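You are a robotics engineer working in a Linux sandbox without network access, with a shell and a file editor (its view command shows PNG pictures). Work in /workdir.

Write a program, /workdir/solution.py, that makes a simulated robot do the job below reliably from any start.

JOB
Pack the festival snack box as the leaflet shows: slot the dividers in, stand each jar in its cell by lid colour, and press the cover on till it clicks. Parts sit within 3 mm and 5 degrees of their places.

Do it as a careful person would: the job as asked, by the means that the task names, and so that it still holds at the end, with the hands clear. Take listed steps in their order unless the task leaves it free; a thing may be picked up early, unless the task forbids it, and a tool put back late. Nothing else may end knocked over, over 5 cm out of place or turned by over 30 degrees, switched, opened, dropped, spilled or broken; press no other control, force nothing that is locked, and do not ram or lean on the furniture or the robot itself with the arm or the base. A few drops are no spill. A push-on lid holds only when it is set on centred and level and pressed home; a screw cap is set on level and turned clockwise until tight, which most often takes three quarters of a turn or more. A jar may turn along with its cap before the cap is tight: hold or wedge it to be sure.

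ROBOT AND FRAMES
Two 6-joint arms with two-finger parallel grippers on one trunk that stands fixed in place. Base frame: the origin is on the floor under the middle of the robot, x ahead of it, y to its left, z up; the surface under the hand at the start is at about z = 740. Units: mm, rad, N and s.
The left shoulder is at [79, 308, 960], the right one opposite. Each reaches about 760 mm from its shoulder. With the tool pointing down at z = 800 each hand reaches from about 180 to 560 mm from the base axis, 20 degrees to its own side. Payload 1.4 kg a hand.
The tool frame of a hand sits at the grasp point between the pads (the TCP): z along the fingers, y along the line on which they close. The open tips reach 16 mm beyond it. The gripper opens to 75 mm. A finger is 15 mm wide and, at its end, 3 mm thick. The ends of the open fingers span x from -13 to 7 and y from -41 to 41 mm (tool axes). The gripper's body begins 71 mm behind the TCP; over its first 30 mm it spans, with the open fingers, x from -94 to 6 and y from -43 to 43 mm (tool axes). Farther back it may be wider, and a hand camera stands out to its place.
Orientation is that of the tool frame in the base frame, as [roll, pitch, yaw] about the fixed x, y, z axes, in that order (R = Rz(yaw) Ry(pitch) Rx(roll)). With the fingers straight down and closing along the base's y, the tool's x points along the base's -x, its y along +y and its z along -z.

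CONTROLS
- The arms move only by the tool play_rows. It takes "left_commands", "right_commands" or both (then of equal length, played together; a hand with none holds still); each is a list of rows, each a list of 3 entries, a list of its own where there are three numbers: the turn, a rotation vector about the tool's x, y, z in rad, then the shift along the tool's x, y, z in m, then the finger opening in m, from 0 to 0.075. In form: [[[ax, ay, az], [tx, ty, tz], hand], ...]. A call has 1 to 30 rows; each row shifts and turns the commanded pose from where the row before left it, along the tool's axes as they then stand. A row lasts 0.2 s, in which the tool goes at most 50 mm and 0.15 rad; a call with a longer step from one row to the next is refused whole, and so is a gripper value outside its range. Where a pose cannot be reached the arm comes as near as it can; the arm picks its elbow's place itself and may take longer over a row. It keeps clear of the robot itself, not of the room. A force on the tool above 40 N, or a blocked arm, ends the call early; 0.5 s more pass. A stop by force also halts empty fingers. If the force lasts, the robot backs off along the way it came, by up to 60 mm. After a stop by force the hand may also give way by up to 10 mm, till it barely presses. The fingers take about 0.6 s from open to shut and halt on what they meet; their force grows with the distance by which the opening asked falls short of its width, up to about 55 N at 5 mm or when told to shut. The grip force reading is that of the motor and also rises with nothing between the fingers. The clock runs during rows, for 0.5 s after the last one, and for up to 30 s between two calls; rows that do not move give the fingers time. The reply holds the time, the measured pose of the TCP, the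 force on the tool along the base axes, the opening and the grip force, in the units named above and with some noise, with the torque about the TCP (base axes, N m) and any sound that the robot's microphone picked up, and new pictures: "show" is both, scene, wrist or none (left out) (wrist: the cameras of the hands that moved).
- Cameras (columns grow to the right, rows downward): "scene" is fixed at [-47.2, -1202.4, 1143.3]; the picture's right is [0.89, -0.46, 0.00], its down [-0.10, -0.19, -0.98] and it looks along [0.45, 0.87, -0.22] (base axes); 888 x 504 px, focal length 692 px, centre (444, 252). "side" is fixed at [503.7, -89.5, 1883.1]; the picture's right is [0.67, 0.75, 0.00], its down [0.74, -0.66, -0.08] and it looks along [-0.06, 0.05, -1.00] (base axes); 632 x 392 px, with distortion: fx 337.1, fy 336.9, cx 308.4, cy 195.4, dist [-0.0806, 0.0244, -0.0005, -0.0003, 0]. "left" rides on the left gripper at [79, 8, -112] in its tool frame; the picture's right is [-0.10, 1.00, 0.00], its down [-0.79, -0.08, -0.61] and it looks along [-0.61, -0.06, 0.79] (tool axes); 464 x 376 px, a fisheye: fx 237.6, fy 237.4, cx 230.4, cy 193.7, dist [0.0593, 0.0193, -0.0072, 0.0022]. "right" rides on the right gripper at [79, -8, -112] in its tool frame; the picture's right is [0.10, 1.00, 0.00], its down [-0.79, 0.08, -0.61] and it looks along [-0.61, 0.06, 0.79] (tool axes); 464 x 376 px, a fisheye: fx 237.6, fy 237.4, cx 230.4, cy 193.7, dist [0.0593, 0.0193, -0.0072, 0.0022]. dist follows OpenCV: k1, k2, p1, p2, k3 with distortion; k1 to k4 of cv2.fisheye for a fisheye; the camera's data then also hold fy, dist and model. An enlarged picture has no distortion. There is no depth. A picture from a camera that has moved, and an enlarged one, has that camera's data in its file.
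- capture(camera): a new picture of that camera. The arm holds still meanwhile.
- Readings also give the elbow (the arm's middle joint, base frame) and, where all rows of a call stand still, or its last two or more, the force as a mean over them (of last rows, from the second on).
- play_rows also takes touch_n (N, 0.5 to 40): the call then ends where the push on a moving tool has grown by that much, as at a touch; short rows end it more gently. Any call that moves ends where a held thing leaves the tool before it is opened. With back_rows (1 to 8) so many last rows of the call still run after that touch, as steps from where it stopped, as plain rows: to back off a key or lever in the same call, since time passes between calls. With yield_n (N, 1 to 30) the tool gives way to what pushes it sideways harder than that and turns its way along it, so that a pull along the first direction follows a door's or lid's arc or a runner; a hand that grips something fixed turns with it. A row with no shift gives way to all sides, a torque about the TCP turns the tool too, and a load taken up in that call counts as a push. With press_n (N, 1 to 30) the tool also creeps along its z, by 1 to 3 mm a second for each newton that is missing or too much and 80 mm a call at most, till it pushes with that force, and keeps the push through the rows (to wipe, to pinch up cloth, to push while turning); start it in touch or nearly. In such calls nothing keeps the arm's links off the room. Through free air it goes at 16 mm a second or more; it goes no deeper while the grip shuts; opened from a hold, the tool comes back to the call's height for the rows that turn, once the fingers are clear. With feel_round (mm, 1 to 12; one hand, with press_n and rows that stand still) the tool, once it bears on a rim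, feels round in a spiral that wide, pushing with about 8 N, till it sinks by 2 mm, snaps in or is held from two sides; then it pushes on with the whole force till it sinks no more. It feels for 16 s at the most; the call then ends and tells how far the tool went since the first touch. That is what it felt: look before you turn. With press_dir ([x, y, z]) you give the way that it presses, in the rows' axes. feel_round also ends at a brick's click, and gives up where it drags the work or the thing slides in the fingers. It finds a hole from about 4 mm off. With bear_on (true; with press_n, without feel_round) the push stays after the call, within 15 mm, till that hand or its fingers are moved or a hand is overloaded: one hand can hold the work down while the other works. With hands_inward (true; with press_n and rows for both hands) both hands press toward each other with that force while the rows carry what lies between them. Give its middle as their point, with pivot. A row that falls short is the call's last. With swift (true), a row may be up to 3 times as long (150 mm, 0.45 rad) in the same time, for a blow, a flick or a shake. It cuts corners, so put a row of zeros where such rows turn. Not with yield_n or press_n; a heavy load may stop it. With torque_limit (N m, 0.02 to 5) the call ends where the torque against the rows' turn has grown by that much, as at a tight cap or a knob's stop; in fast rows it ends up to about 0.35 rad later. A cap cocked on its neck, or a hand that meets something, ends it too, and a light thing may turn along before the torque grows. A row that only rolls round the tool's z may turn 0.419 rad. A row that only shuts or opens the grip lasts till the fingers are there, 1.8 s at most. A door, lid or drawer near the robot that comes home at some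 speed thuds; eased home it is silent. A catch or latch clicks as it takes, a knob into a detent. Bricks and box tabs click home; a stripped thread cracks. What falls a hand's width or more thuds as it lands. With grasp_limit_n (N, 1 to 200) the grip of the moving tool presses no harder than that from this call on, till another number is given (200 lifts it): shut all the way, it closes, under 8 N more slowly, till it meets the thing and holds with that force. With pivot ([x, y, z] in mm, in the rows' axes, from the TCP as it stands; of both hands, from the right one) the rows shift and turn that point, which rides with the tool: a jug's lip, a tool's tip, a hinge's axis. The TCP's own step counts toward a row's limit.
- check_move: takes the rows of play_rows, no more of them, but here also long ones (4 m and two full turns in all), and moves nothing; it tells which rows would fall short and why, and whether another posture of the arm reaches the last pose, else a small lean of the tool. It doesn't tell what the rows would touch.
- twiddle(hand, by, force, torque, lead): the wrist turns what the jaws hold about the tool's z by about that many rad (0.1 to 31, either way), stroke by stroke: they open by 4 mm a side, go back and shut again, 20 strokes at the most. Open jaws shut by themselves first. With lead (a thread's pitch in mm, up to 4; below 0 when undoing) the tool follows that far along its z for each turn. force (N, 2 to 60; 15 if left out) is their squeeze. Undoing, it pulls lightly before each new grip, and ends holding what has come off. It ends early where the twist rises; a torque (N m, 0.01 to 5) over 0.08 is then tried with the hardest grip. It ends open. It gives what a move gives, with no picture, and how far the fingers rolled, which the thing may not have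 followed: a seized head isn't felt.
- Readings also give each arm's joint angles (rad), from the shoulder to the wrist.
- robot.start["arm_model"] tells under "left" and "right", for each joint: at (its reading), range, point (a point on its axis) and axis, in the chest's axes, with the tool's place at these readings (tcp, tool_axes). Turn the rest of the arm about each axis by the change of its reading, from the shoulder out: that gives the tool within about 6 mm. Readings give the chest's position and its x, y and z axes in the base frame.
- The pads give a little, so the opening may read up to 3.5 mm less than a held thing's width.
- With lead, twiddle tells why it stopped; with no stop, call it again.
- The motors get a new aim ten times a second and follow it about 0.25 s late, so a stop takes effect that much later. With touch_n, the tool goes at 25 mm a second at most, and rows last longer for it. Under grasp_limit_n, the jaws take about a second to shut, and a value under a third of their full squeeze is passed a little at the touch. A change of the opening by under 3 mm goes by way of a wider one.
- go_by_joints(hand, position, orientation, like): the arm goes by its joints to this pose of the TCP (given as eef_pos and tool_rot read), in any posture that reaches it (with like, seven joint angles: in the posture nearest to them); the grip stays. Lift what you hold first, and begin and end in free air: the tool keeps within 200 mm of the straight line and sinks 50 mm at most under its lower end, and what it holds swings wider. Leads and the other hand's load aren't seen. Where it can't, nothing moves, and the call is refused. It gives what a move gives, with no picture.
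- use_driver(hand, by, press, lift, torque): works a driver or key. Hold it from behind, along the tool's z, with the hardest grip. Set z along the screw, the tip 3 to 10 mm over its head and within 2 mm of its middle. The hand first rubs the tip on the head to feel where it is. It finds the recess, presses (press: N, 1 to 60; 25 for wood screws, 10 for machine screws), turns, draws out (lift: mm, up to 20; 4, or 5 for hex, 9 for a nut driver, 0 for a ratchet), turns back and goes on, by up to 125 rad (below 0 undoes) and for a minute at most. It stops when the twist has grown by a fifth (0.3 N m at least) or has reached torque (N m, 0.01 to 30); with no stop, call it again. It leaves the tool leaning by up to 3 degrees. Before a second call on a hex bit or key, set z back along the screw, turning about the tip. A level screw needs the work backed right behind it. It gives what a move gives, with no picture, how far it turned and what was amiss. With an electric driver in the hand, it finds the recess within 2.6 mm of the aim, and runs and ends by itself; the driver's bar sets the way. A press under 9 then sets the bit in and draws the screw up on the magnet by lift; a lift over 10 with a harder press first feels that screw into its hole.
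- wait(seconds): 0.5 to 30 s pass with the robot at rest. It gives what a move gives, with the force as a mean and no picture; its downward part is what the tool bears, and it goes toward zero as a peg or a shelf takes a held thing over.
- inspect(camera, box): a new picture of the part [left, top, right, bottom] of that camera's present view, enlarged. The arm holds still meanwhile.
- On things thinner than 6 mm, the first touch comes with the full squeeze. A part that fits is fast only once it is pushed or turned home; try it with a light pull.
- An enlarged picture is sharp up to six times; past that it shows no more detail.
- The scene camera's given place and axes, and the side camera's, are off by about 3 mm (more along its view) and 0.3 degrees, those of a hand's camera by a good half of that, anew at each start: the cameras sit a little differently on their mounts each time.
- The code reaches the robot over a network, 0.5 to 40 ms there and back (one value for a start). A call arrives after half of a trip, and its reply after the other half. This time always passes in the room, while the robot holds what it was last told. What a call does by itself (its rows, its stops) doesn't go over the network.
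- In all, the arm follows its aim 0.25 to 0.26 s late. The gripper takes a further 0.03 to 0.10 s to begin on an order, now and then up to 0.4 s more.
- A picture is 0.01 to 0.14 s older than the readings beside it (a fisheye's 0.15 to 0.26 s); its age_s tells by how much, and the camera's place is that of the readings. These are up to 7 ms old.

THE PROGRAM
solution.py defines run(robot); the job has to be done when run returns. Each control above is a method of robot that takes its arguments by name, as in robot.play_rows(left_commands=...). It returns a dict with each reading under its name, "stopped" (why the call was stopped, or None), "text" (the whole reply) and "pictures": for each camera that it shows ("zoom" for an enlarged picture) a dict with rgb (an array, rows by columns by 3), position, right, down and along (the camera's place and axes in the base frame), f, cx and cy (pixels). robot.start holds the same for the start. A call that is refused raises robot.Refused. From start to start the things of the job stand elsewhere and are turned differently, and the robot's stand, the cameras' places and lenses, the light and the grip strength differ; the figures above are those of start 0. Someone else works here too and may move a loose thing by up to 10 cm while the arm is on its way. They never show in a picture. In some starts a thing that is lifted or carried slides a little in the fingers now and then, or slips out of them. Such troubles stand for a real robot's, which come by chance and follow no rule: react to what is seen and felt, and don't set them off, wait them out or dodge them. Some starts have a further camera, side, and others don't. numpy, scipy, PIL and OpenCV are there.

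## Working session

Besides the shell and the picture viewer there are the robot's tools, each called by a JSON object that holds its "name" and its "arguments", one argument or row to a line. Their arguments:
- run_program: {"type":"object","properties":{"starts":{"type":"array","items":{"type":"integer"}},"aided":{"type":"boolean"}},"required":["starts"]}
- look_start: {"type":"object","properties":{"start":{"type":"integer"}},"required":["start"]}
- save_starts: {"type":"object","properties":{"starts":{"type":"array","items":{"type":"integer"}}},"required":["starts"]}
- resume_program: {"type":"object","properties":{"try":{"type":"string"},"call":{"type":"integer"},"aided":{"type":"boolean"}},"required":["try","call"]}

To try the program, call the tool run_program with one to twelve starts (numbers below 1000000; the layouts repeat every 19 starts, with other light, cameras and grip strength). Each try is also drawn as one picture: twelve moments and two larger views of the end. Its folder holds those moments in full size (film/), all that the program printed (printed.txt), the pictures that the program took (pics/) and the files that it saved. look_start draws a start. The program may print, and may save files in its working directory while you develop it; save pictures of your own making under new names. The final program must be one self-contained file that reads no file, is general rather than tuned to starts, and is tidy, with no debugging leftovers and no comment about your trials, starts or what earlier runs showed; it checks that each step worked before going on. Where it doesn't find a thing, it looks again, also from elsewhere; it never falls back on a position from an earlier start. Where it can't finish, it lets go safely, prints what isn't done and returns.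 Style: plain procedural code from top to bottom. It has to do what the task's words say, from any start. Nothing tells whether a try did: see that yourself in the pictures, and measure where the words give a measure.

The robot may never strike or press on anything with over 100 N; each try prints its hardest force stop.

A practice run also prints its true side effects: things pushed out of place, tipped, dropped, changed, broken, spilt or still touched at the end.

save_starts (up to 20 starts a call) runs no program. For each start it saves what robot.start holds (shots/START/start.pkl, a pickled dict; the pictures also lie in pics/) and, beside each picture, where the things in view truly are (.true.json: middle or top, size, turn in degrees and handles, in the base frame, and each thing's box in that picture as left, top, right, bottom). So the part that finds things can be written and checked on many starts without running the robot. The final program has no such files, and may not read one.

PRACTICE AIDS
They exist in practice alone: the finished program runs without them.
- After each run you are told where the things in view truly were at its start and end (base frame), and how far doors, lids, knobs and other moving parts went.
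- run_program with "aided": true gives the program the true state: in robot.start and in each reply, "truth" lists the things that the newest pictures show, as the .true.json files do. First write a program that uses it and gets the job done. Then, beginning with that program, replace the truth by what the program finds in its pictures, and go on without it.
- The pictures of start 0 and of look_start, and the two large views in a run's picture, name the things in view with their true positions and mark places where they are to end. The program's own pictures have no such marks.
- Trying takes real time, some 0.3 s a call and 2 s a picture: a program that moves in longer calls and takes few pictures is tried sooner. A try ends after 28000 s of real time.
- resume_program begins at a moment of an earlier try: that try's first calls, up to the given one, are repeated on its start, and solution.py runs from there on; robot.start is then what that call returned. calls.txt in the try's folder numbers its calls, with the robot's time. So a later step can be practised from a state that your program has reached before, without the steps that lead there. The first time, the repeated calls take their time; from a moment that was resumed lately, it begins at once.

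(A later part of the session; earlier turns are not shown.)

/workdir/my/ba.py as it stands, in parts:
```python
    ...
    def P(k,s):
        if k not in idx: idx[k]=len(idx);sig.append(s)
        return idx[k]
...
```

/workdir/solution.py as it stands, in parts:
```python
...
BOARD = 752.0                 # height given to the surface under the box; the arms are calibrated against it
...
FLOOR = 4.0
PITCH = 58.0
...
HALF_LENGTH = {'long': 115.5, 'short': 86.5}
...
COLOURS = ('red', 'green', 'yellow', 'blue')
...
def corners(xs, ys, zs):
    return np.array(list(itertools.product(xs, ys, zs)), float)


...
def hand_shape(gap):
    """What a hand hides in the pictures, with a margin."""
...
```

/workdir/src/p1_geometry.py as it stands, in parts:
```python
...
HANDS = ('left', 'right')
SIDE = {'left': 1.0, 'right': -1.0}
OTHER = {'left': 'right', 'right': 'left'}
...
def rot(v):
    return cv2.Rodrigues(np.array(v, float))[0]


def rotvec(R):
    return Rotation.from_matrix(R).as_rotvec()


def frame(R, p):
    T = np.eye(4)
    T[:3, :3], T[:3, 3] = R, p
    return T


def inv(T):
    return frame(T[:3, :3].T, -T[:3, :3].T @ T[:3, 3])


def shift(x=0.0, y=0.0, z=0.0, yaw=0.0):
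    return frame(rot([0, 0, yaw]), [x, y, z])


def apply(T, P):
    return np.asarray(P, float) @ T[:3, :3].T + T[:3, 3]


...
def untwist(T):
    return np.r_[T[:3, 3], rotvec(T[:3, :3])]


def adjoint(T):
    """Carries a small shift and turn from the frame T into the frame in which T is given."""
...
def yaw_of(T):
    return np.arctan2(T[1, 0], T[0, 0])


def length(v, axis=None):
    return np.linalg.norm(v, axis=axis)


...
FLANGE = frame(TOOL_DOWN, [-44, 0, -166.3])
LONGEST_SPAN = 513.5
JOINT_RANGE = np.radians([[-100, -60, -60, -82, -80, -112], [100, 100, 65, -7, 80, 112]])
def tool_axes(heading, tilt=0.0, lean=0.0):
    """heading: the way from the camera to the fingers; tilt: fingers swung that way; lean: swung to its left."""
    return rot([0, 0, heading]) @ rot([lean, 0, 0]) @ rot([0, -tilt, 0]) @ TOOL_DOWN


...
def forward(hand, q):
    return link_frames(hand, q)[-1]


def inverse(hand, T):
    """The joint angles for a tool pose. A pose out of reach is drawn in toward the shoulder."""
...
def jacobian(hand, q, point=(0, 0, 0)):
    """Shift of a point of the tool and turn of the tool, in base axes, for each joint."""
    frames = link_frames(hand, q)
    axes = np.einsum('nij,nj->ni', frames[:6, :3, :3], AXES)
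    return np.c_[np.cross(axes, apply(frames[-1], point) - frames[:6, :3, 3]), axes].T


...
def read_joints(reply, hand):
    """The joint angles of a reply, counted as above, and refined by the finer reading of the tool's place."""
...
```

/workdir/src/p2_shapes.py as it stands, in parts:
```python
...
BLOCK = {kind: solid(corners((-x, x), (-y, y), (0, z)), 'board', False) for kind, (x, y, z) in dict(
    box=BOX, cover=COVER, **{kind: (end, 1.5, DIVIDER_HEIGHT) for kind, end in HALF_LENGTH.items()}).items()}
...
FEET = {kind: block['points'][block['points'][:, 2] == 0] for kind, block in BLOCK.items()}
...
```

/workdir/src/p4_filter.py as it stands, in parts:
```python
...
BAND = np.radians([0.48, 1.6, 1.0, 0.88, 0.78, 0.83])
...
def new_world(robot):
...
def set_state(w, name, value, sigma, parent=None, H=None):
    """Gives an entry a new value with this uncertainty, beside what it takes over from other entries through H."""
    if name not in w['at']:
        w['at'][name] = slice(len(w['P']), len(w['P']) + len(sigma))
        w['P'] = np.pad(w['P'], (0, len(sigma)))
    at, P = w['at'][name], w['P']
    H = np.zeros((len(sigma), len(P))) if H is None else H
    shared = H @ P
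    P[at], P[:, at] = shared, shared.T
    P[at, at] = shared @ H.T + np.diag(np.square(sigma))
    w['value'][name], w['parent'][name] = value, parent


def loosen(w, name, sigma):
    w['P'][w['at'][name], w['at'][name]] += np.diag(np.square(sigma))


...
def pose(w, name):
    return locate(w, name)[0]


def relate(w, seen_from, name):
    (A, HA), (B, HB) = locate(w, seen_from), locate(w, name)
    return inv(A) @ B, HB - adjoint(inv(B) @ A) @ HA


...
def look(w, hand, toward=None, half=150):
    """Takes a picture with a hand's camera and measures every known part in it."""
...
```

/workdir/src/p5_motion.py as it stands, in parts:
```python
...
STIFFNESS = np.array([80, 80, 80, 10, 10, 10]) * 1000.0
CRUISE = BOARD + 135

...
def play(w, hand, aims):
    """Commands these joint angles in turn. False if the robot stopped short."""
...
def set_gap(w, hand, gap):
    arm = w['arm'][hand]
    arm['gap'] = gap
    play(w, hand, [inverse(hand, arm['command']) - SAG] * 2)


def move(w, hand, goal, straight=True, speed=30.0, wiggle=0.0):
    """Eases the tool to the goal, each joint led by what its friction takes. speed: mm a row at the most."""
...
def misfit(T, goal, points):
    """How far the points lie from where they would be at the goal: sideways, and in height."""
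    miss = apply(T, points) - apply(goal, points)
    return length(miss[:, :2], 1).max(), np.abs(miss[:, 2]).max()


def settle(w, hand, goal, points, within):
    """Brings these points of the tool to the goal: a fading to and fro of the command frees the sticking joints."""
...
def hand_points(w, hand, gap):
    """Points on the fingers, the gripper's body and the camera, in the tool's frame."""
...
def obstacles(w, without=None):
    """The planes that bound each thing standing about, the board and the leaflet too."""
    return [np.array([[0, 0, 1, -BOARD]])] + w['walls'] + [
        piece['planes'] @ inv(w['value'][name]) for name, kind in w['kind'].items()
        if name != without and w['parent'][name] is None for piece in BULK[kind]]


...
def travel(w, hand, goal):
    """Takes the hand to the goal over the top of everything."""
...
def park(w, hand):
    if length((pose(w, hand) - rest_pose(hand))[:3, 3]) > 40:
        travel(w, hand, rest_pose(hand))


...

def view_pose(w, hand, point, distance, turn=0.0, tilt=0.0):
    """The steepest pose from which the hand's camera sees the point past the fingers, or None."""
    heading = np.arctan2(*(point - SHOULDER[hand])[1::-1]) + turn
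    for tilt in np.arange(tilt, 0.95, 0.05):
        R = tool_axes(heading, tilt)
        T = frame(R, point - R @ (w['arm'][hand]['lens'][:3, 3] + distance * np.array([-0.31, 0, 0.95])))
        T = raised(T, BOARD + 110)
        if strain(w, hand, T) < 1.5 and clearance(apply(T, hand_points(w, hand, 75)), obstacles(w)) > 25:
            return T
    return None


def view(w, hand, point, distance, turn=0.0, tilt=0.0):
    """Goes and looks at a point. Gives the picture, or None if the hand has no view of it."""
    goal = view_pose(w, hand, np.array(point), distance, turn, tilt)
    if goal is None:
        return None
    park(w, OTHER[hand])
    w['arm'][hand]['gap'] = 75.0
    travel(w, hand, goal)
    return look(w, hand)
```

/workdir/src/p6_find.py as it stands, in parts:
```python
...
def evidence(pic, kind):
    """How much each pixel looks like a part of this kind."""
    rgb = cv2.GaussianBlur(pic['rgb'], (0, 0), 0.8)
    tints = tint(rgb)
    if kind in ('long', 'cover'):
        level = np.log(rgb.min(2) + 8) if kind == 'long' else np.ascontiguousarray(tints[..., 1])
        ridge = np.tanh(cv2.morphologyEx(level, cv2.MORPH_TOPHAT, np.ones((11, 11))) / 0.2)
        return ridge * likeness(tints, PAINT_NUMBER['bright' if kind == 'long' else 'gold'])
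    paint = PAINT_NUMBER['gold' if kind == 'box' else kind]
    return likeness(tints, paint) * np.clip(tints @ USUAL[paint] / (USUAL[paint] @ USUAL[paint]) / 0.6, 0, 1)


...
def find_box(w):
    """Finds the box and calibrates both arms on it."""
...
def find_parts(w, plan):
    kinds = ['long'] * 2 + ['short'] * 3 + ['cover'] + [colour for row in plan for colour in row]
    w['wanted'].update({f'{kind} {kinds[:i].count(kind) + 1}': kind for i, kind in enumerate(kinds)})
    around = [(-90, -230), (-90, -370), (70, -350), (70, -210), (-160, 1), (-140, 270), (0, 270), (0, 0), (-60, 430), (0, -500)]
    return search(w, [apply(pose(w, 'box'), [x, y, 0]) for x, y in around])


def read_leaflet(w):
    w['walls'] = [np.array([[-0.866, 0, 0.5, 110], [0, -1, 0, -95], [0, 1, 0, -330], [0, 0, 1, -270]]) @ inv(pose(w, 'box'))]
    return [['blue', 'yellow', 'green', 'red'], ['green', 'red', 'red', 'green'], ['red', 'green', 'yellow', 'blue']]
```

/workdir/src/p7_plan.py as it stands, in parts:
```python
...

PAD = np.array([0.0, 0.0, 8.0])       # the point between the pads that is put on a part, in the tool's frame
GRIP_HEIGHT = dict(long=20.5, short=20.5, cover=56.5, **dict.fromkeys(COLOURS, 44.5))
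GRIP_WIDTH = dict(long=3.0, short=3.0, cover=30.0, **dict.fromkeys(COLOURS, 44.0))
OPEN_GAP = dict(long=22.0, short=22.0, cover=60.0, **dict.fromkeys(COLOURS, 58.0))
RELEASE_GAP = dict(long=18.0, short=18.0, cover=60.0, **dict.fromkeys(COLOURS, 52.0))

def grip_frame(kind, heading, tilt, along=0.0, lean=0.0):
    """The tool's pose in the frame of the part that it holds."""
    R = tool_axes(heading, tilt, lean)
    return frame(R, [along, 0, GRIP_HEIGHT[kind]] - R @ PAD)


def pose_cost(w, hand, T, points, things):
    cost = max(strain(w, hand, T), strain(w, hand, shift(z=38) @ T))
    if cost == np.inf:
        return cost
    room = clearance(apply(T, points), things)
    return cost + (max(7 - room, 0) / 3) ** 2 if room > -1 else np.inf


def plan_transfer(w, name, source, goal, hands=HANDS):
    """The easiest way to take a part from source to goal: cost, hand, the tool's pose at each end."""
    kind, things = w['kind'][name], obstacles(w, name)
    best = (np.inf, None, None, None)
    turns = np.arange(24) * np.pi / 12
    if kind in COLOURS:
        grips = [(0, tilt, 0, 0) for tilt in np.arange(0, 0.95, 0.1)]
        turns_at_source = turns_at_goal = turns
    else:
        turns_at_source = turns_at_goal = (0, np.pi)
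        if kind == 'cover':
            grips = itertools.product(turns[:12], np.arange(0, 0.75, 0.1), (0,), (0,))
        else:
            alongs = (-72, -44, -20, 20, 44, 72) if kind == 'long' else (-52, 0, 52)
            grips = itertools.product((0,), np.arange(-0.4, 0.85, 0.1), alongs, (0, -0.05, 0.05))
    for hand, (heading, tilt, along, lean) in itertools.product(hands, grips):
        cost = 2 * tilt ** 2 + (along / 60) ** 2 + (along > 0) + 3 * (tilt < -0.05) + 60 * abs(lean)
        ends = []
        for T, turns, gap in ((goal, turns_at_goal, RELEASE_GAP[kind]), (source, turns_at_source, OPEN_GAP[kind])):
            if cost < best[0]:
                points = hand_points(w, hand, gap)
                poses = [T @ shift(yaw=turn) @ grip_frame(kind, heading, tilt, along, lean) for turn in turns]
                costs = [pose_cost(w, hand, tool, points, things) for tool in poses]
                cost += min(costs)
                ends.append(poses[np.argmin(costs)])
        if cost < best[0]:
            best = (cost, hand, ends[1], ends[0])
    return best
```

```bash
cd /workdir && python3 - <<'EOF'
s=open('src/p4_filter.py').read()
s=s.replace("    P[at, at] = shared @ H.T + np.diag(np.square(sigma))\n    w['value'][name], w['parent'][name] = value, parent\n","    P[at, at] = shared @ H.T\n    w['value'][name], w['parent'][name] = value, parent\n    loosen(w, name, sigma)\n")
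s=s.replace("""    w['P'][w['at'][name], w['at'][name]] += np.diag(np.square(sigma))
""",'''    """Adds uncertainty to an entry: in its own axes, or for a held part in those of the tool, about the pads."""
    spread = np.diag(sigma)
    if name in w['kind'] and w['parent'][name]:
        spread = adjoint(inv(w['value'][name]) @ shift(*PAD)) @ spread
    w['P'][w['at'][name], w['at'][name]] += spread @ spread.T
''')
open('src/p4_filter.py','w').write(s)
s=open('src/p1_geometry.py').read()
s=s.replace("LONGEST_SPAN =","PAD = np.array([0.0, 0.0, 8.0])       # the point between the pads that is put on a part, in the tool's frame\nLONGEST_SPAN =")
open('src/p1_geometry.py','w').write(s)
s=open('src/p5_motion.py').read()
s=s.replace("CRUISE = BOARD + 135","CRUISE = BOARD + 145")
s=s.replace("def view_pose(w, hand, point, distance, turn=0.0, tilt=0.0):","def view_pose(w, hand, point, distance, turn, tilt, things):").replace("75)), obstacles(w)) > 25","75)), things) > 25").replace("distance, turn, tilt)\n    if goal","distance, turn, tilt, obstacles(w))\n    if goal")
s+='''def watch(w, hand, point):
    """Brings the other hand's camera to where it sees this hand's work from the side. False if there is no such place."""
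    helper, held = OTHER[hand], w['arm'][hand]['holds']
    busy = [(hand, piece) for piece in hand_shape(75)] + ([(held, BLOCK[w['kind'][held]])] if held else [])
    things = obstacles(w) + [piece['planes'] @ inv(pose(w, name)) - [0, 0, 0, 45] for name, piece in busy]
    for distance in (380, 430, 480, 540):
        goal = view_pose(w, helper, point, distance, 0, 0.65, things)
        if goal is not None:
            w['arm'][helper]['gap'] = 75.0
            if length((pose(w, helper) - goal)[:3, 3]) > 20:
                travel(w, helper, goal)
            return True
    return False


'''
open('src/p5_motion.py','w').write(s)
s=open('src/p7_plan.py').read()
s=s.replace("PAD = np.array([0.0, 0.0, 8.0])       # the point between the pads that is put on a part, in the tool's frame\n","")
s=s.replace(", along=0.0, lean=0.0):",", along=0.0):").replace("tool_axes(heading, tilt, lean)","tool_axes(heading, tilt)")
s=s[:s.index("def plan_transfer")]+'''def plan_transfer(w, name, source, goal, hands=HANDS):
    """The easiest way to take a part from source to goal: its cost, the hand, and the tool's pose at each end."""
    kind, things = w['kind'][name], obstacles(w, name)
    headings = np.arange(24) * np.pi / 12
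    turns = [shift(yaw=turn) for turn in (headings if kind in COLOURS else (0, np.pi))]
    if kind in COLOURS:
        grips = itertools.product([0], np.arange(0, 0.95, 0.1), [0], [0])
    elif kind == 'cover':
        grips = itertools.product(headings[:12], np.arange(0, 0.75, 0.1), [0], [0])
    else:
        alongs = (-20, -42, -74, 20) if kind == 'long' else (0, -52)
        grips = itertools.product([0], np.arange(0, 0.75, 0.1), alongs, sorted(np.arange(-5, 6) * 0.03, key=abs))
    best = dict(cost=np.inf)
    for hand, (heading, tilt, along, lean) in itertools.product(hands, grips):
        plan = dict(cost=2 * tilt ** 2 + (along / 60) ** 2 + (along > 0) + 50 * abs(lean), hand=hand, lean=abs(lean))
        grip = grip_frame(kind, heading, tilt, along)
        for end, T, gap in (('put', goal, RELEASE_GAP[kind]), ('take', source, OPEN_GAP[kind])):
            if plan['cost'] < best['cost']:
                points = hand_points(w, hand, gap)
                poses = [T @ turn @ frame(rot([lean * (end == 'put'), 0, 0]), 0) @ grip for turn in turns]
                costs = [pose_cost(w, hand, tool, points, things) for tool in poses]
                plan.update({'cost': plan['cost'] + min(costs), end: poses[np.argmin(costs)]})
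        if plan['cost'] < best['cost']:
            best = plan
    return best


'''
open('src/p7_plan.py','w').write(s)
EOF
cat > src/p8_steps.py <<'EOF'
# ---------------------------------------------------------------- taking and putting

def attach(w, name, hand):
    """From now on the part rides with the tool; the pads have centred it and set it straight between them."""
    T, H = relate(w, hand, name)
    kind = w['kind'][name]
    held = apply(inv(T), PAD) * [kind in HALF_LENGTH, 0, 1]
    across = T[1, :3] * [kind not in HALF_LENGTH, 1, 0]
    R = rot(np.cross(T[:3, :3] @ across / length(across), [0, 1, 0])) @ T[:3, :3]
    T = frame(R, apply(T, held) * [1, 0, 1] - R @ held)
    A = adjoint(inv(T) @ shift(*PAD))
    turn = 0.012 if kind in HALF_LENGTH else 0.03
    set_state(w, name, T, [0.7, 0.3, 0.7, turn, turn, turn], hand, A @ np.diag([1, 0, 1, 0, 1, 0]) @ np.linalg.inv(A) @ H)
    w['arm'][hand]['holds'] = name


def let_go(w, hand, rests_at, sigma):
    arm = w['arm'][hand]
    name, arm['holds'] = arm['holds'], None
    set_state(w, name, rests_at, sigma)
    set_gap(w, hand, RELEASE_GAP[w['kind'][name]])
    move(w, hand, shift(z=45) @ pose(w, hand), speed=15)


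def take(w, name, hand, tool):
    """Picks a part up, looking at it anew on the way down."""
    kind, arm = w['kind'][name], w['arm'][hand]
    grip = inv(pose(w, name)) @ tool
    park(w, OTHER[hand])
    arm['gap'] = 75.0
    travel(w, hand, shift(z=70) @ tool)
    arm['gap'] = OPEN_GAP[kind]
    for height, within in ((26, 2.5), (0, 1.2)):
        if name not in look(w, hand)['seen']:
            return False
        goal = shift(z=height) @ pose(w, name) @ grip
        move(w, hand, goal, speed=15)
        settle(w, hand, goal, PAD + corners((-30, 30), (0,), (0,)), within)
    look(w, hand)
    set_gap(w, hand, 0.0)
    if not -5 < arm['width'] - GRIP_WIDTH[kind] < 3:
        set_gap(w, hand, OPEN_GAP[kind])
        return False
    attach(w, name, hand)
    look(w, hand)  # DEV
    move(w, hand, shift(z=40) @ pose(w, hand), speed=15)
    return name in look(w, hand)['seen']


def aim_for(w, hand, goal, tool):
    """The goal of the held part, turned by its symmetry so that the tool gets the planned heading."""
    name = w['arm'][hand]['holds']
    turn = yaw_of(inv(goal) @ tool @ w['value'][name])
    return goal @ shift(yaw=turn if w['kind'][name] in COLOURS else np.pi * np.round(turn / np.pi))


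def tool_for(w, hand, goal, height):
    return shift(z=height) @ goal @ inv(w['value'][w['arm'][hand]['holds']])


def line_up(w, hand, goal, height, within, watched):
    """Holds the part just above its goal, until the pictures show it there."""
    name = w['arm'][hand]['holds']
    feet = FEET[w['kind'][name]]
    for _ in range(5):
        look(w, hand)
        if watched:
            look(w, OTHER[hand], goal[:3, 3] + [0, 0, height], 85)
        sideways, up = misfit(pose(w, name), shift(z=height) @ goal, feet)
        if sideways < within + 0.3 and up < within + 1.8:
            return True
        settle(w, hand, tool_for(w, hand, goal, height), apply(w['value'][name], feet), within)
    return False


def push(w, hand, point, forces, wiggle=0.0):
    """Bears straight down through a point of the tool, a row for each force. Each joint is led by its share."""
    q = w['arm'][hand]['q']
    lead = -jacobian(hand, q, point)[2] / STIFFNESS
    swing = wiggle * BAND * [1, 0, 0, 1, 1, 1]
    return play(w, hand, [q + lead * force + swing * (-1) ** i for i, force in enumerate(forces)] + [q + lead * forces[-1]])


def put_jar(w, name, hand, goal, plan):
    goal = aim_for(w, hand, goal, plan['put'])
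    travel(w, hand, tool_for(w, hand, goal, 40))
    line_up(w, hand, goal, 40, 2.5, False)
    move(w, hand, tool_for(w, hand, goal, 3), speed=12)
    line_up(w, hand, goal, 3, 0.8, False)
    move(w, hand, tool_for(w, hand, goal, -1))
    look(w, hand)  # DEV
    let_go(w, hand, shift(*pose(w, name)[:2, 3], goal[2, 3]), [2, 2, 0, 0, 0, 0])
    return name in look(w, hand)['seen']


def put_divider(w, name, hand, goal, plan):
    upright = aim_for(w, hand, goal, plan['put'])
    lean = np.copysign(plan['lean'], (plan['put'] @ w['value'][name])[2, 1])
    goal = upright @ frame(rot([lean, 0, 0]), 0)
    travel(w, hand, tool_for(w, hand, goal, 50))
    watched = watch(w, hand, goal[:3, 3] + [0, 0, 30])
    loosen(w, name, [2, 0, 2, 0, 0.03, 0])
    line_up(w, hand, goal, 50, 8, watched)
    move(w, hand, tool_for(w, hand, goal, 34), speed=12)
    line_up(w, hand, goal, 34, 1.0, watched)
    move(w, hand, tool_for(w, hand, goal, 18), speed=6)
    look(w, OTHER[hand], goal[:3, 3] + [0, 0, 20], 85)  # DEV
    if not lean:
        move(w, hand, tool_for(w, hand, goal, -2), speed=6, wiggle=1.6)
        look(w, OTHER[hand], goal[:3, 3] + [0, 0, 20], 85)  # DEV
        push(w, hand, PAD, [2, 4, 6, 8, 8])
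        look(w, OTHER[hand], goal[:3, 3] + [0, 0, 20], 85)  # DEV
        push(w, hand, PAD, [4, 0])
    let_go(w, hand, upright, [0.4, 0.3, 2, 0.01, 0.02, 0.003])
    look(w, OTHER[hand], goal[:3, 3] + [0, 0, 20], 85)
    return name in look(w, hand)['seen']


def put_cover(w, name, hand, goal, plan):
    goal = aim_for(w, hand, goal, plan['put'])
    travel(w, hand, tool_for(w, hand, goal, 55))
    watched = watch(w, hand, goal[:3, 3] + [0, 0, 20])
    loosen(w, name, [2, 0, 2, 0.02, 0.03, 0.02])
    line_up(w, hand, goal, 55, 5, watched)
    move(w, hand, tool_for(w, hand, goal, 16), speed=12)
    line_up(w, hand, goal, 16, 0.8, watched)
    move(w, hand, tool_for(w, hand, goal, 0), speed=5)
    for force in (5, 10, 15, 20, 25, 30, 35):
        push(w, hand, PAD, [force - 3, force, force])
        look(w, OTHER[hand], goal[:3, 3] + [0, 0, 20], 85)  # DEV
    push(w, hand, PAD, [20, 10, 0])
    let_go(w, hand, goal, [1, 1, 4, 0.02, 0.02, 0.01])
    look(w, OTHER[hand], goal[:3, 3] + [0, 0, 20], 85)
    return name in look(w, hand)['seen']


def pack(w, kind, place):
    goal = pose(w, 'box') @ place
    plans = {name: plan_transfer(w, name, pose(w, name), goal) for name in w['kind']
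             if w['kind'][name] == kind and name not in w['packed']}
    name = min(plans, key=lambda name: plans[name]['cost'], default=None)
    if name is None or plans[name]['cost'] == np.inf:
        return False
    plan = plans[name]
    if not take(w, name, plan['hand'], plan['take']):
        return False
    put = put_jar if kind in COLOURS else put_cover if kind == 'cover' else put_divider
    w['packed'][name] = place
    return put(w, name, plan['hand'], goal, plan)


def run(robot):
    w = new_world(robot)
    if not find_box(w):
        return
    plan = read_leaflet(w)
    find_parts(w, plan)
    steps = [('long', shift(x, 0, FLOOR, np.pi / 2)) for x in (PITCH / 2, -PITCH / 2)]
    steps += [('short', shift(0, y, FLOOR)) for y in (-PITCH, 0, PITCH)]
    steps += [(colour, shift((1 - i) * PITCH, (1.5 - j) * PITCH, FLOOR)) for i, row in enumerate(plan) for j, colour in enumerate(row)]
    steps += [('cover', shift(z=23))]
    for kind, place in steps:
        if not pack(w, kind, place):
            print('failed', kind)
            if any(arm['holds'] for arm in w['arm'].values()):
                return
    for hand in HANDS:
        park(w, hand)
EOF
cat > my/dev.py <<'EOF'


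# ======== development only: tracing
import os,pickle,time,inspect as _insp,traceback
np.set_printoptions(precision=1,suppress=True,linewidth=250)
_T=dict(n=0,f=None,truth=None,t0=time.time(),reply={},clock=0)
def _tr(*a):
    if _T['f'] is None: _T['f']=open('trace.txt','w')
    print(_T['n'],*a,file=_T['f'],flush=True)
def _v(T): d=untwist(T);return f"{d[:3]}{np.degrees(d[3:])}"
class _Robot:
    def __init__(s,r): s.r=r;s.start=r.start;s.Refused=r.Refused
    def __getattr__(s,k):
        def f(**kw):
            _T['n']+=1
            try: r=getattr(s.r,k)(**kw)
            except s.Refused as e: _tr('REFUSED',k,e);raise
            _T['reply']=r;_T['clock']=r.get('clock',_T['clock'])
            if r.get('stopped'): _tr('STOP',r['stopped'])
            for l in r['text'].splitlines():
                if any(x in l for x in('sound','click','thud','out of reach','crack')): _tr('NOTE',l)
            return r
        return f
def _wrap(name,after=None,before=None):
    f=globals()[name]
    def g(*a,**k):
        b=before(*a,**k) if before else None
        r=f(*a,**k)
        if after: after(r,b,*a,**k)
        return r
    globals()[name]=g
def _snap(w): return pickle.dumps({k:v for k,v in w.items() if k!='robot'})
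def _after_look(pic,b,w,hand,*a,**k):
    r=_T['reply'];shot={k:v for k,v in r['pictures']['zoom'].items() if k!='rgb'}
    with open('snaps.pkl','ab') as f: pickle.dump(dict(n=_T['n'],w=b,hand=hand,shot=shot,truth=r.get('truth')),f)
    s=' '.join(f"{n.replace(' ','')}{'' if ok else '!'}:{f['share']:.2f}/{f['marks']}"+(f"/z{length(f['z']):.0f}" if length(f['z'])>3 else '') for n,ok,f,d in pic.get('fits',[]) if f['marks']>=10 and (not ok or length(f['z'])>3 or n in('box',_T.get('name'))))
    n=_T.get('name')
    if n in w['kind']:
        T=pose(w,n);k=w['kind'][n];c=apply(T,[0,0,26 if k in COLOURS else 14])
        s+=f" | at {c} tilt{np.degrees(T[2,:2])}"
        if _T.get('goal') is not None and length((T-_T['goal'])[:2,3])<20: s+=f" off{(T-_T['goal'])[:3,3]}"
        tr=[t for t in r.get('truth') or [] if 'centre' in t]
        if tr:
            t=min(tr,key=lambda t:length(t['centre']-c))
            if length(t['centre']-c)<30: s+=f" true{t['centre']}"
        if w['parent'][n]: s+=f" pad{apply(inv(w['value'][n]),PAD)}"
    _tr('look',hand[0],s)
_wrap('look',_after_look,lambda w,*a,**k:_snap(w))
def _after_move(r,b,w,hand,goal,*a,**k):
    T=pose(w,hand);_tr('move',hand[0],goal[:3,3].round(),'err',(T-goal)[:3,3],np.degrees(rotvec(T[:3,:3]@goal[:3,:3].T)),'F',w['arm'][hand]['force'].round(),'w',w['arm'][hand]['width'])
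_wrap('move',_after_move)
_wrap('settle',lambda r,b,w,hand,goal,pts,within:_T['n']>b[0] and _tr('settle',hand[0],r,_T['n']-b[0],np.array(b[1]),np.array(misfit(pose(w,hand),goal,pts))),lambda w,hand,goal,pts,within:(_T['n'],misfit(pose(w,hand),goal,pts)))
_wrap('push',lambda r,b,w,hand,p,forces,*a,**k:_tr('push',forces[-1],'dq',np.degrees(w['arm'][hand]['q']-b[0]),'lead',np.degrees(w['arm'][hand]['lead']),'d',(pose(w,hand)-b[1])[:3,3],'F',w['arm'][hand]['force']),lambda w,hand,*a,**k:(w['arm'][hand]['q'],pose(w,hand)))
_wrap('set_gap',lambda r,b,w,hand,gap:_tr('gap',gap,w['arm'][hand]['width'],_T['reply'].get(hand+'_grasp_force'),'moved',(pose(w,hand)-b)[:3,3]),lambda w,hand,gap:pose(w,hand))
_wrap('discover',lambda r,b,w,pic,*a:_tr('discover',[(n,pose(w,n)[:2,3].round().tolist()) for n in w['kind'] if n not in b[0]],'rejected',[(n,round(float(f['share']),2),f['count']) for n,ok,f,d in pic.get('fits',[])[b[1]:] if not ok and f['share']>.45],round(time.time()-b[2],1)),lambda w,pic,*a:(set(w['kind']),len(pic.get('fits',[])),time.time()))
def _before_take(w,name,hand,tool,*a):
    _T['name']=name;_tr('== TAKE',name,hand,tool[:3,3].round(),'tilt',round(np.degrees(np.arcsin(-tool[2,0]))),'heading',round(np.degrees(np.arctan2(-tool[0,1],tool[1,1]))),'t',_T['clock'])
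_wrap('take',lambda r,*a:r is True or _tr('TAKE ->',r),_before_take)
def _before_pack(w,kind,place,*a): _T['goal']=pose(w,'box')@place;_T['w']=w;_tr('==== PACK',kind,place[:2,3],'box',pose(w,'box')[:2,3],round(np.degrees(yaw_of(pose(w,'box'))),2))
_wrap('pack',lambda r,*a:r or _tr('PACK FAILED'),_before_pack)
_run=run
def run(robot):
    pickle.dump(robot.start,open('start.pkl','wb'))
    try: _run(_Robot(robot))
    finally: _tr('END real',round(time.time()-_T['t0']),'cpu',round(time.process_time()))
EOF
cat > build.sh <<'EOF'
#!/bin/sh
# dev build by default; "final" strips the tracing
cd /workdir
if [ "$1" = final ]; then cat src/p*.py | grep -v '# DEV$' > solution.py; else cat src/p*.py my/dev.py $1 > solution.py; fi
python3 -c "compile(open('solution.py').read(),'s','exec')"
EOF
chmod +x build.sh; ./build.sh
cat > my/fake.py <<'EOF'
# a smoke test with a robot that follows its commands and shows one fixed picture
import os;os.makedirs('/tmp/f',exist_ok=True);os.chdir('/tmp/f')
exec(open('/workdir/solution.py').read())
class R:
    Refused=KeyError
    def __init__(s):
        s.start=pickle.load(open('/workdir/shots/12/start.pkl','rb'));s.T={h:forward(h,read_joints(s.start,h)) for h in HANDS}
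        s.pic=[m for m in pickle.load(open('/workdir/runs/004_start12/log.pkl','rb')) if m['kind']=='pic' and m['cam']=='right']
    def play_rows(s,**k):
        r=dict(stopped=None,text='')
        for h in HANDS:
            for a,t,g in k.get(h+'_commands',[]):
                assert length(a)<=.15 and length(t)<=.05;s.T[h]=s.T[h]@frame(rot(a),np.array(t)*1000);r[h+'_width']=g*1000
            q=inverse(h,s.T[h])*[-SIDE[h],1,1,1,SIDE[h],SIDE[h]]+np.array([0,0,1,1,1,0])*np.pi/2
            r.update({h+'_joint angles':np.insert(q,2,0),h+'_eef_pos':s.T[h][:3,3],h+'_force':[0,0,0]})
        return r
    def inspect(s,camera,box): return dict(text='',pictures=dict(zoom=s.pic[1]['pic']))
r=R();w=new_world(_Robot(r));print(find_box(w),pose(w,'box')[:3,3]);find_parts(w,read_leaflet(w));pack(w,'long',shift(29,0,4,np.pi/2))
EOF
timeout 300 python3 my/fake.py; grep -E "discover|TAKE" /tmp/f/trace.txt | head -4 | cut -c1-600
```

```text
True [518.7  47.5 752. ]
3 discover [('box', [521.0, 49.0])] rejected [] 0.7Traceback (most recent call last):
  File "/workdir/my/fake.py", line 18, in <module>
    r=R();w=new_world(_Robot(r));print(find_box(w),pose(w,'box')[:3,3]);find_parts(w,read_leaflet(w));pack(w,'long',shift(29,0,4,np.pi/2))
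                                                                        ~~~~~~~~~~^^^^^^^^^^^^^^^^^^^
  File "<string>", line 868, in find_parts
  File "<string>", line 849, in search
  File "<string>", line 1120, in g
  File "<string>", line 824, in discover
  File "<string>", line 796, in candidates
  File "<string>", line 773, in evidence
KeyError: 'short'
```

```bash
cd /workdir && sed -i "s/PAINT_NUMBER\['gold' if kind == 'box' else kind\]/PAINT_NUMBER[dict(box='gold', short='orange').get(kind, kind)]/" src/p6_find.py && ./build.sh && sed -i 's/find_parts(w,read_leaflet(w));pack.*/w["wanted"]={k:k for k in SHAPES};discover(w,look(w,"right"))/' my/fake.py && timeout 300 python3 my/fake.py; grep -E "discover|TAKE" /tmp/f/trace.txt | head -4 | cut -c1-600
```

```text
True [518.7  47.5 752. ]
3 discover [('box', [521.0, 49.0])] rejected [] 0.7
24 discover [('long', [381.0, 28.0]), ('red', [365.0, -114.0])] rejected [('short', 0.54, 39), ('short', 0.45, 47), ('green', 1.0, 21)] 3.8
```

{"name": "run_program", "arguments": {
  "starts": [12,3],
  "aided": true
}}

```text
start 12: the program ran to its end; ended at 1914 s after 1049 calls; force stops 0; side effects: none; picture: runs/011_start12/film.png
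truly, at the start (base frame, mm): long divider middle [342.0, 50.0, 766.0], turned -90.0 degrees; long divider middle [380.0, 50.0, 766.0], turned -90.0 degrees; short divider middle [332.0, 330.0, 766.0], turned -90.0 degrees; short divider middle [367.0, 330.0, 766.0], turned -90.0 degrees; short divider middle [402.0, 330.0, 766.0], turned -90.0 degrees; boondi jar middle [462.0, -275.0, 778.0], turned -90.0 degrees; laddu jar middle [631.0, -121.0, 778.0], turned -120.0 degrees; murukku jar middle [382.0, -191.0, 778.0], turned 62.0 degrees; chegodi jar middle [624.0, -291.0, 778.0], turned 38.0 degrees; murukku jar middle [462.0, -125.0, 778.0], turned -90.0 degrees; chegodi jar middle [327.0, -353.0, 778.0], turned 101.0 degrees; chegodi jar middle [594.0, -192.0, 778.0], turned 22.0 degrees; murukku jar middle [473.0, -339.0, 778.0], turned 82.0 degrees; chegodi jar middle [372.0, -125.0, 778.0], turned -90.0 degrees; murukku jar middle [598.0, -370.0, 778.0], turned 159.0 degrees; laddu jar middle [404.0, -300.0, 778.0], turned -96.0 degrees
truly, at the end (base frame, mm): long divider middle [342.0, 50.0, 766.0], turned -90.0 degrees; long divider middle [380.0, 50.0, 766.0], turned -90.0 degrees; short divider middle [517.0, -8.0, 770.0], turned 180.0 degrees; short divider middle [517.0, 50.0, 770.0], turned 180.0 degrees; short divider middle [517.0, 108.0, 770.0], turned 180.0 degrees; boondi jar middle [462.0, -35.0, 782.0], turned -60.0 degrees; laddu jar middle [574.0, 83.0, 782.0], turned -134.0 degrees; murukku jar middle [573.0, 22.0, 782.0], turned 79.0 degrees; chegodi jar middle [515.0, 20.0, 782.0], turned 84.0 degrees; murukku jar middle [513.0, 138.0, 782.0], turned -90.0 degrees; chegodi jar middle [457.0, 137.0, 782.0], turned -153.0 degrees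; chegodi jar middle [575.0, -36.0, 782.0], turned 53.0 degrees; murukku jar middle [461.0, 80.0, 782.0], turned 157.0 degrees; chegodi jar middle [517.0, 78.0, 782.0], turned -60.0 degrees; murukku jar middle [518.0, -38.0, 782.0], turned -156.0 degrees; laddu jar middle [460.0, 21.0, 782.0], turned -51.0 degrees
failed long
failed long

start 3: the program ran to its end; ended at 1348 s after 788 calls; force stops 0; side effects: none; picture: runs/011_start3/film.png
truly, at the start (base frame, mm): long divider middle [292.0, 0.0, 766.0], turned -90.0 degrees; long divider middle [330.0, 0.0, 766.0], turned -90.0 degrees; short divider middle [282.0, 280.0, 766.0], turned -90.0 degrees; short divider middle [317.0, 280.0, 766.0], turned -90.0 degrees; short divider middle [352.0, 280.0, 766.0], turned -90.0 degrees; boondi jar middle [412.0, -325.0, 778.0], turned -90.0 degrees; laddu jar middle [546.0, -171.0, 778.0], turned 176.0 degrees; murukku jar middle [347.0, -242.0, 778.0], turned 1.0 degrees; chegodi jar middle [482.0, -313.0, 778.0], turned -42.0 degrees; murukku jar middle [445.0, -192.0, 778.0], turned 92.0 degrees; chegodi jar middle [264.0, -390.0, 778.0], turned 137.0 degrees; chegodi jar middle [583.0, -267.0, 778.0], turned -72.0 degrees; murukku jar middle [423.0, -428.0, 778.0], turned -118.0 degrees; chegodi jar middle [322.0, -175.0, 778.0], turned -90.0 degrees; murukku jar middle [545.0, -430.0, 778.0], turned -134.0 degrees; laddu jar middle [294.0, -315.0, 778.0], turned 2.0 degrees
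truly, at the end (base frame, mm): long divider middle [292.0, 0.0, 766.0], turned -90.0 degrees; long divider middle [496.0, 0.0, 770.0], turned -90.0 degrees; short divider middle [467.0, 0.0, 770.0], turned 0.0 degrees; short divider middle [467.0, 58.0, 770.0], turned 0.0 degrees; short divider middle [467.0, -58.0, 770.0], turned 0.0 degrees; boondi jar middle [525.0, 85.0, 782.0], turned -91.0 degrees; laddu jar middle [528.0, 29.0, 782.0], turned -155.0 degrees; murukku jar middle [470.0, -88.0, 782.0], turned 31.0 degrees; chegodi jar middle [525.0, -88.0, 782.0], turned 1.0 degrees; murukku jar middle [526.0, -29.0, 782.0], turned 121.0 degrees; chegodi jar middle [412.0, 92.0, 782.0], turned -149.0 degrees; chegodi jar middle [468.0, 30.0, 782.0], turned -28.0 degrees; murukku jar middle [410.0, 30.0, 782.0], turned -59.0 degrees; chegodi jar middle [467.0, -29.0, 782.0], turned -76.0 degrees; murukku jar middle [468.0, 87.0, 782.0], turned -75.0 degrees; laddu jar middle [413.0, -25.0, 782.0], turned 46.0 degrees
failed long
failed short
```

```bash
cd /workdir; grep -E "discover|NOTE|STOP|END|FAILED|TAKE ->" runs/011_start12/trace.txt | cut -c1-260 | awk 'NR<12 || !/discover/'; grep -E "NOTE|STOP|END|FAILED|TAKE ->" runs/011_start3/trace.txt | cut -c1-200; awk '/PACK long/{c++} c==1' runs/011_start3/trace.txt | cut -c1-200
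```

```text
3 discover [('box', [520.0, 50.0])] rejected [] 0.7
26 discover [('long 1', [297.0, -110.0]), ('long 2', [380.0, 51.0]), ('blue 1', [461.0, -273.0]), ('blue 2', [501.0, -183.0]), ('yellow 1', [403.0, -298.0]), ('yellow 2', [631.0, -120.0]), ('green 1', [382.0, -189.0]), ('green 2', [472.0, -337.0]), ('green 3',
28 discover [('red 2', [327.0, -352.0]), ('red 3', [623.0, -289.0])] rejected [] 1.7
30 discover [('red 4', [593.0, -191.0])] rejected [] 1.7
32 discover [] rejected [] 1.6
35 discover [] rejected [] 1.7
37 discover [('short 1', [366.0, 331.0]), ('short 2', [331.0, 331.0]), ('cover 1', [529.0, 341.0])] rejected [('short 1', 0.59, 67)] 1.8
39 discover [('short 3', [401.0, 331.0])] rejected [] 0.7
44 TAKE -> False
44 PACK FAILED
110 PACK FAILED
1040 STOP stopped in row 4 (left hand): the arm was blocked; the commanded pose is now the measured one
1049 END real 2073 cpu 114
98 TAKE -> False
98 PACK FAILED
236 PACK FAILED
779 STOP stopped in row 4 (left hand): the arm was blocked; the commanded pose is now the measured one
788 END real 1534 cpu 93
37 ==== PACK long [29.  0.] box [464.1  -4.3] -0.98
37 == TAKE long 2 right [327. -24. 780.] tilt 17 heading 89 t 77.3
38 move l [190. 500. 980.] err [-2.6 -0.7  3.6] [0.9 0.1 0.1] F [ 2. -1. -2.] w 74.9
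40 move r [327. -24. 897.] err [ 1.2  0.9 -0.6] [ 0.1  0.2 -0.4] F [-2. -3. -1.] w 74.9
41 move r [327. -24. 850.] err [-1.2 -1.5 -1.6] [-0.4  0.3 -0.2] F [ 0. -0.  2.] w 74.9
42 look r box:0.70/120 long1!:0.32/69 long2:0.96/101 short1!:0.40/111 cover1!:0.32/179 | at [327.6  -1.8 766. ] tilt[0. 0.] true[330.0, 0.0, 766.0]
43 move r [327. -24. 806.] err [-1.1 -1.2 -1.9] [-0.4  0.2 -0.3] F [0. 0. 1.] w 22.3
44 look r box:0.85/142 long1!:0.40/45 long2:0.75/130 cover1!:0.38/74 | at [327.7  -1.8 766. ] tilt[0. 0.] true[330.0, 0.0, 766.0]
45 move r [327. -24. 780.] err [-1.3 -2.1 -2.3] [-0.4  0.3 -0. ] F [-0.  1.  1.] w 22.3
46 settle r True 1 [2.6 2.5] [0.8 1.4]
47 look r box:0.78/120 long1!:0.27/33 long2:0.64/166 | at [327.6  -1.9 766. ] tilt[0. 0.] true[330.0, 0.0, 766.0]
48 gap 0.0 1.8 54.6 moved [-2.6  0.5 -0. ]
49 look r box:0.80/148 long1!:0.29/35/z3 long2:0.84/37 | at [327.1  -2.6 765.9] tilt[-0.5  1. ] true[330.0, 0.0, 766.0] pad[-18.7   0.   21.2]
50 move r [327. -24. 821.] err [2.6 1.8 2.2] [ 0.7 -0.6 -0. ] F [ 1. -0. -2.] w 1.8
51 look r box:0.82/159 long2:0.63/68 long1!:0.38/47 | at [329.7  -0.8 808.3] tilt[0.2 0.1] true[332.0, 2.0, 808.0] pad[-18.9   0.   21. ]
52 move r [329. -22. 897.] err [2.5 1.5 3.6] [ 0.5 -0.4 -0.1] F [-0.  0. -2.] w 1.8
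53 move r [493. -26. 897.] err [ 0.3 -0.7 -0.6] [ 0.2  0.2 -0.4] F [-5. -3. -1.] w 1.8
54 move r [493. -26. 835.] err [-1.7 -2.9 -6. ] [-0.8  0.9 -0.3] F [ 2. -0.  1.] w 1.8
55 move l [327. 103. 942.] err [ 1.2 -0.2  4.6] [-0.1 -0.7  0.2] F [ 2. -0.  1.] w 74.9
56 look r box:0.83/317 long2!:0.88/76/z7 short3!:0.33/57 | at [492.1  -8.2 811.8] tilt[-1.   0.8] off[-1.2 -3.6 41.8] true[497.0, -1.0, 812.0] pad[-18.5   0.1  21.3]
57 look l box:0.79/225 long2:0.91/174 | at [492.1  -5.  812.4] tilt[-0.3  0.7] off[-1.2 -0.3 42.4] true[497.0, -1.0, 812.0] pad[-21.3   0.1  20.9]
58 move r [493. -28. 819.] err [-1.   0.5 -1.7] [-0.2  0.4 -0.2] F [ 4.  2. -0.] w 1.8
59 look r box:0.80/314 long2:0.84/67 short3!:0.39/46 | at [491.1  -5.5 801.1] tilt[-0.4  0.4] off[-2.1 -0.8 31.1] true[496.0, -2.0, 801.0] pad[-21.2   0.1  21. ]
60 look l box:0.81/232 long2:0.91/163/z5 | at [491.3  -5.4 802.2] tilt[-0.4  0.3] off[-1.9 -0.7 32.2] true[496.0, -2.0, 802.0] pad[-21.3   0.1  20.5]
63 move r [493. -28. 818.] err [-0.   0.4  0.4] [-0.1  0.2 -0.1] F [ 1.  0. -2.] w 1.8
63 settle r True 3 [2.5 2.6] [0.4 0.5]
64 look r box:0.84/312 long2:0.80/69 short3!:0.41/51 | at [493.9  -3.6 803.9] tilt[-0.  -0.1] off[ 0.8  1.2 33.9] true[497.0, -1.0, 803.0] pad[-21.    0.1  20.8]
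65 look l box:0.94/189 long2:0.77/167/z5 | at [493.7  -3.5 803. ] tilt[-0.1  0. ] off[ 0.6  1.2 33. ] true[497.0, -1.0, 803.0] pad[-20.8   0.1  20.8]
67 settle r True 2 [1.5 1.3] [0.8 1.7]
68 look r box:0.80/314 long2:0.79/70 | at [493.3  -3.4 806.1] tilt[0.2 0.2] off[ 0.1  1.4 36.1] true[497.0, -1.0, 806.0] pad[-20.9   0.1  21.1]
69 look l box:0.93/192 long2:0.83/172 | at [493.2  -3.5 805.7] tilt[0.1 0.2] off[-0.   1.4 35.7] true[497.0, -1.0, 806.0] pad[-20.8   0.1  21.1]
74 move r [493. -28. 819.] err [-0.3 -1.1 -2.5] [-0.3  0.2  0. ] F [ 4.  2. -1.] w 1.8
74 settle r False 5 [1.4 1.9] [1.4 3.3]
75 look r box:0.80/314 long2:0.77/70 short3!:0.39/46 | at [491.5  -6.6 798.9] tilt[-0.5  0.5] off[-1.7 -1.9 28.9] true[496.0, -3.0, 801.0] pad[-20.8   0.1  21.2]
76 look l box:0.78/235 long2!:0.62/167/z9 | at [491.5  -6.6 798.8] tilt[-0.5  0.5] off[-1.7 -1.9 28.8] true[497.0, -3.0, 802.0] pad[-20.8   0.1  21.3]
77 move r [493. -28. 819.] err [-1.  -1.6 -2.7] [-0.4  0.5 -0.2] F [-1. -1. -1.] w 1.8
79 settle r True 3 [2.6 6.3] [0.3 0.9]
80 look r box:0.78/317/z4 long2:0.79/71 short3!:0.38/53 | at [495.5  -5.  806.2] tilt[-0.1 -0.1] off[ 2.4 -0.3 36.2] true[498.0, -2.0, 806.0] pad[-20.6   0.1  21.2]
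81 look l box:0.94/195 long2:0.81/175 | at [495.3  -5.1 806.1] tilt[-0.2 -0.1] off[ 2.2 -0.4 36.1] true[498.0, -2.0, 806.0] pad[-20.5   0.1  21.1]
82 settle r True 1 [2.4 2.4] [0.5 0.4]
83 move r [493. -28. 803.] err [-0.4  0.9  1. ] [0.  0.2 0.2] F [-0.  2.  1.] w 1.8
84 look l box:0.92/258 long2:0.93/168 | at [492.8  -4.6 789.4] tilt[-0.1  0.1] off[-0.3  0.1 19.4] true[496.0, -1.0, 789.0] pad[-20.5   0.1  21. ]
85 move r [493. -28. 783.] err [0.4 0.5 3. ] [ 0.2 -0.1  0.2] F [0. 1. 2.] w 1.8
86 look l box:0.91/313 long2:0.97/157 | at [492.8  -4.6 770.4] tilt[-0. -0.] off[-0.4  0.2  0.4] true[496.0, -1.0, 770.0] pad[-20.6   0.1  20.9]
87 push 8 dq [ 0.1  0.1  0.   0.1  0.1 -0.1] lead [-0.1  2.8  1.6  1.4 -0.5 -0.1] d [-0.2  1.1 -0.9] F [-0.5 -1.5  4.2]
88 look l box:0.92/314 long2:0.97/158 | at [492.7  -3.9 770.1] tilt[0.1 0. ] off[-0.4  0.9  0.1] true[496.0, -1.0, 770.0] pad[-20.6   0.1  20.9]
89 push 0 dq [-0.  -0.2 -0.1 -0.1 -0.   0.1] lead [ 0.   0.2  0.1  0.1  0.  -0.1] d [ 0.4 -0.8  0.8] F [ 0.3  0.7 -0.6]
90 gap 18.0 18.0 0.0 moved [-0.  0.  0.]
91 move r [493. -28. 831.] err [ 0.9 -0.3 -3.1] [-0.1  0.3 -0.1] F [-0. -0. -1.] w 18.0
92 look l box:0.92/343 long2:0.98/153 | at [493.2  -4.7 769.8] tilt[-0.1  0. ] off[ 0.   0.  -0.2] true[496.0, -1.0, 770.0]
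93 look r box:0.87/311 long2:0.90/73 | at [493.1  -4.8 770.1] tilt[-0.   0.1] off[-0.   0.   0.1] true[496.0, -1.0, 770.0]
```

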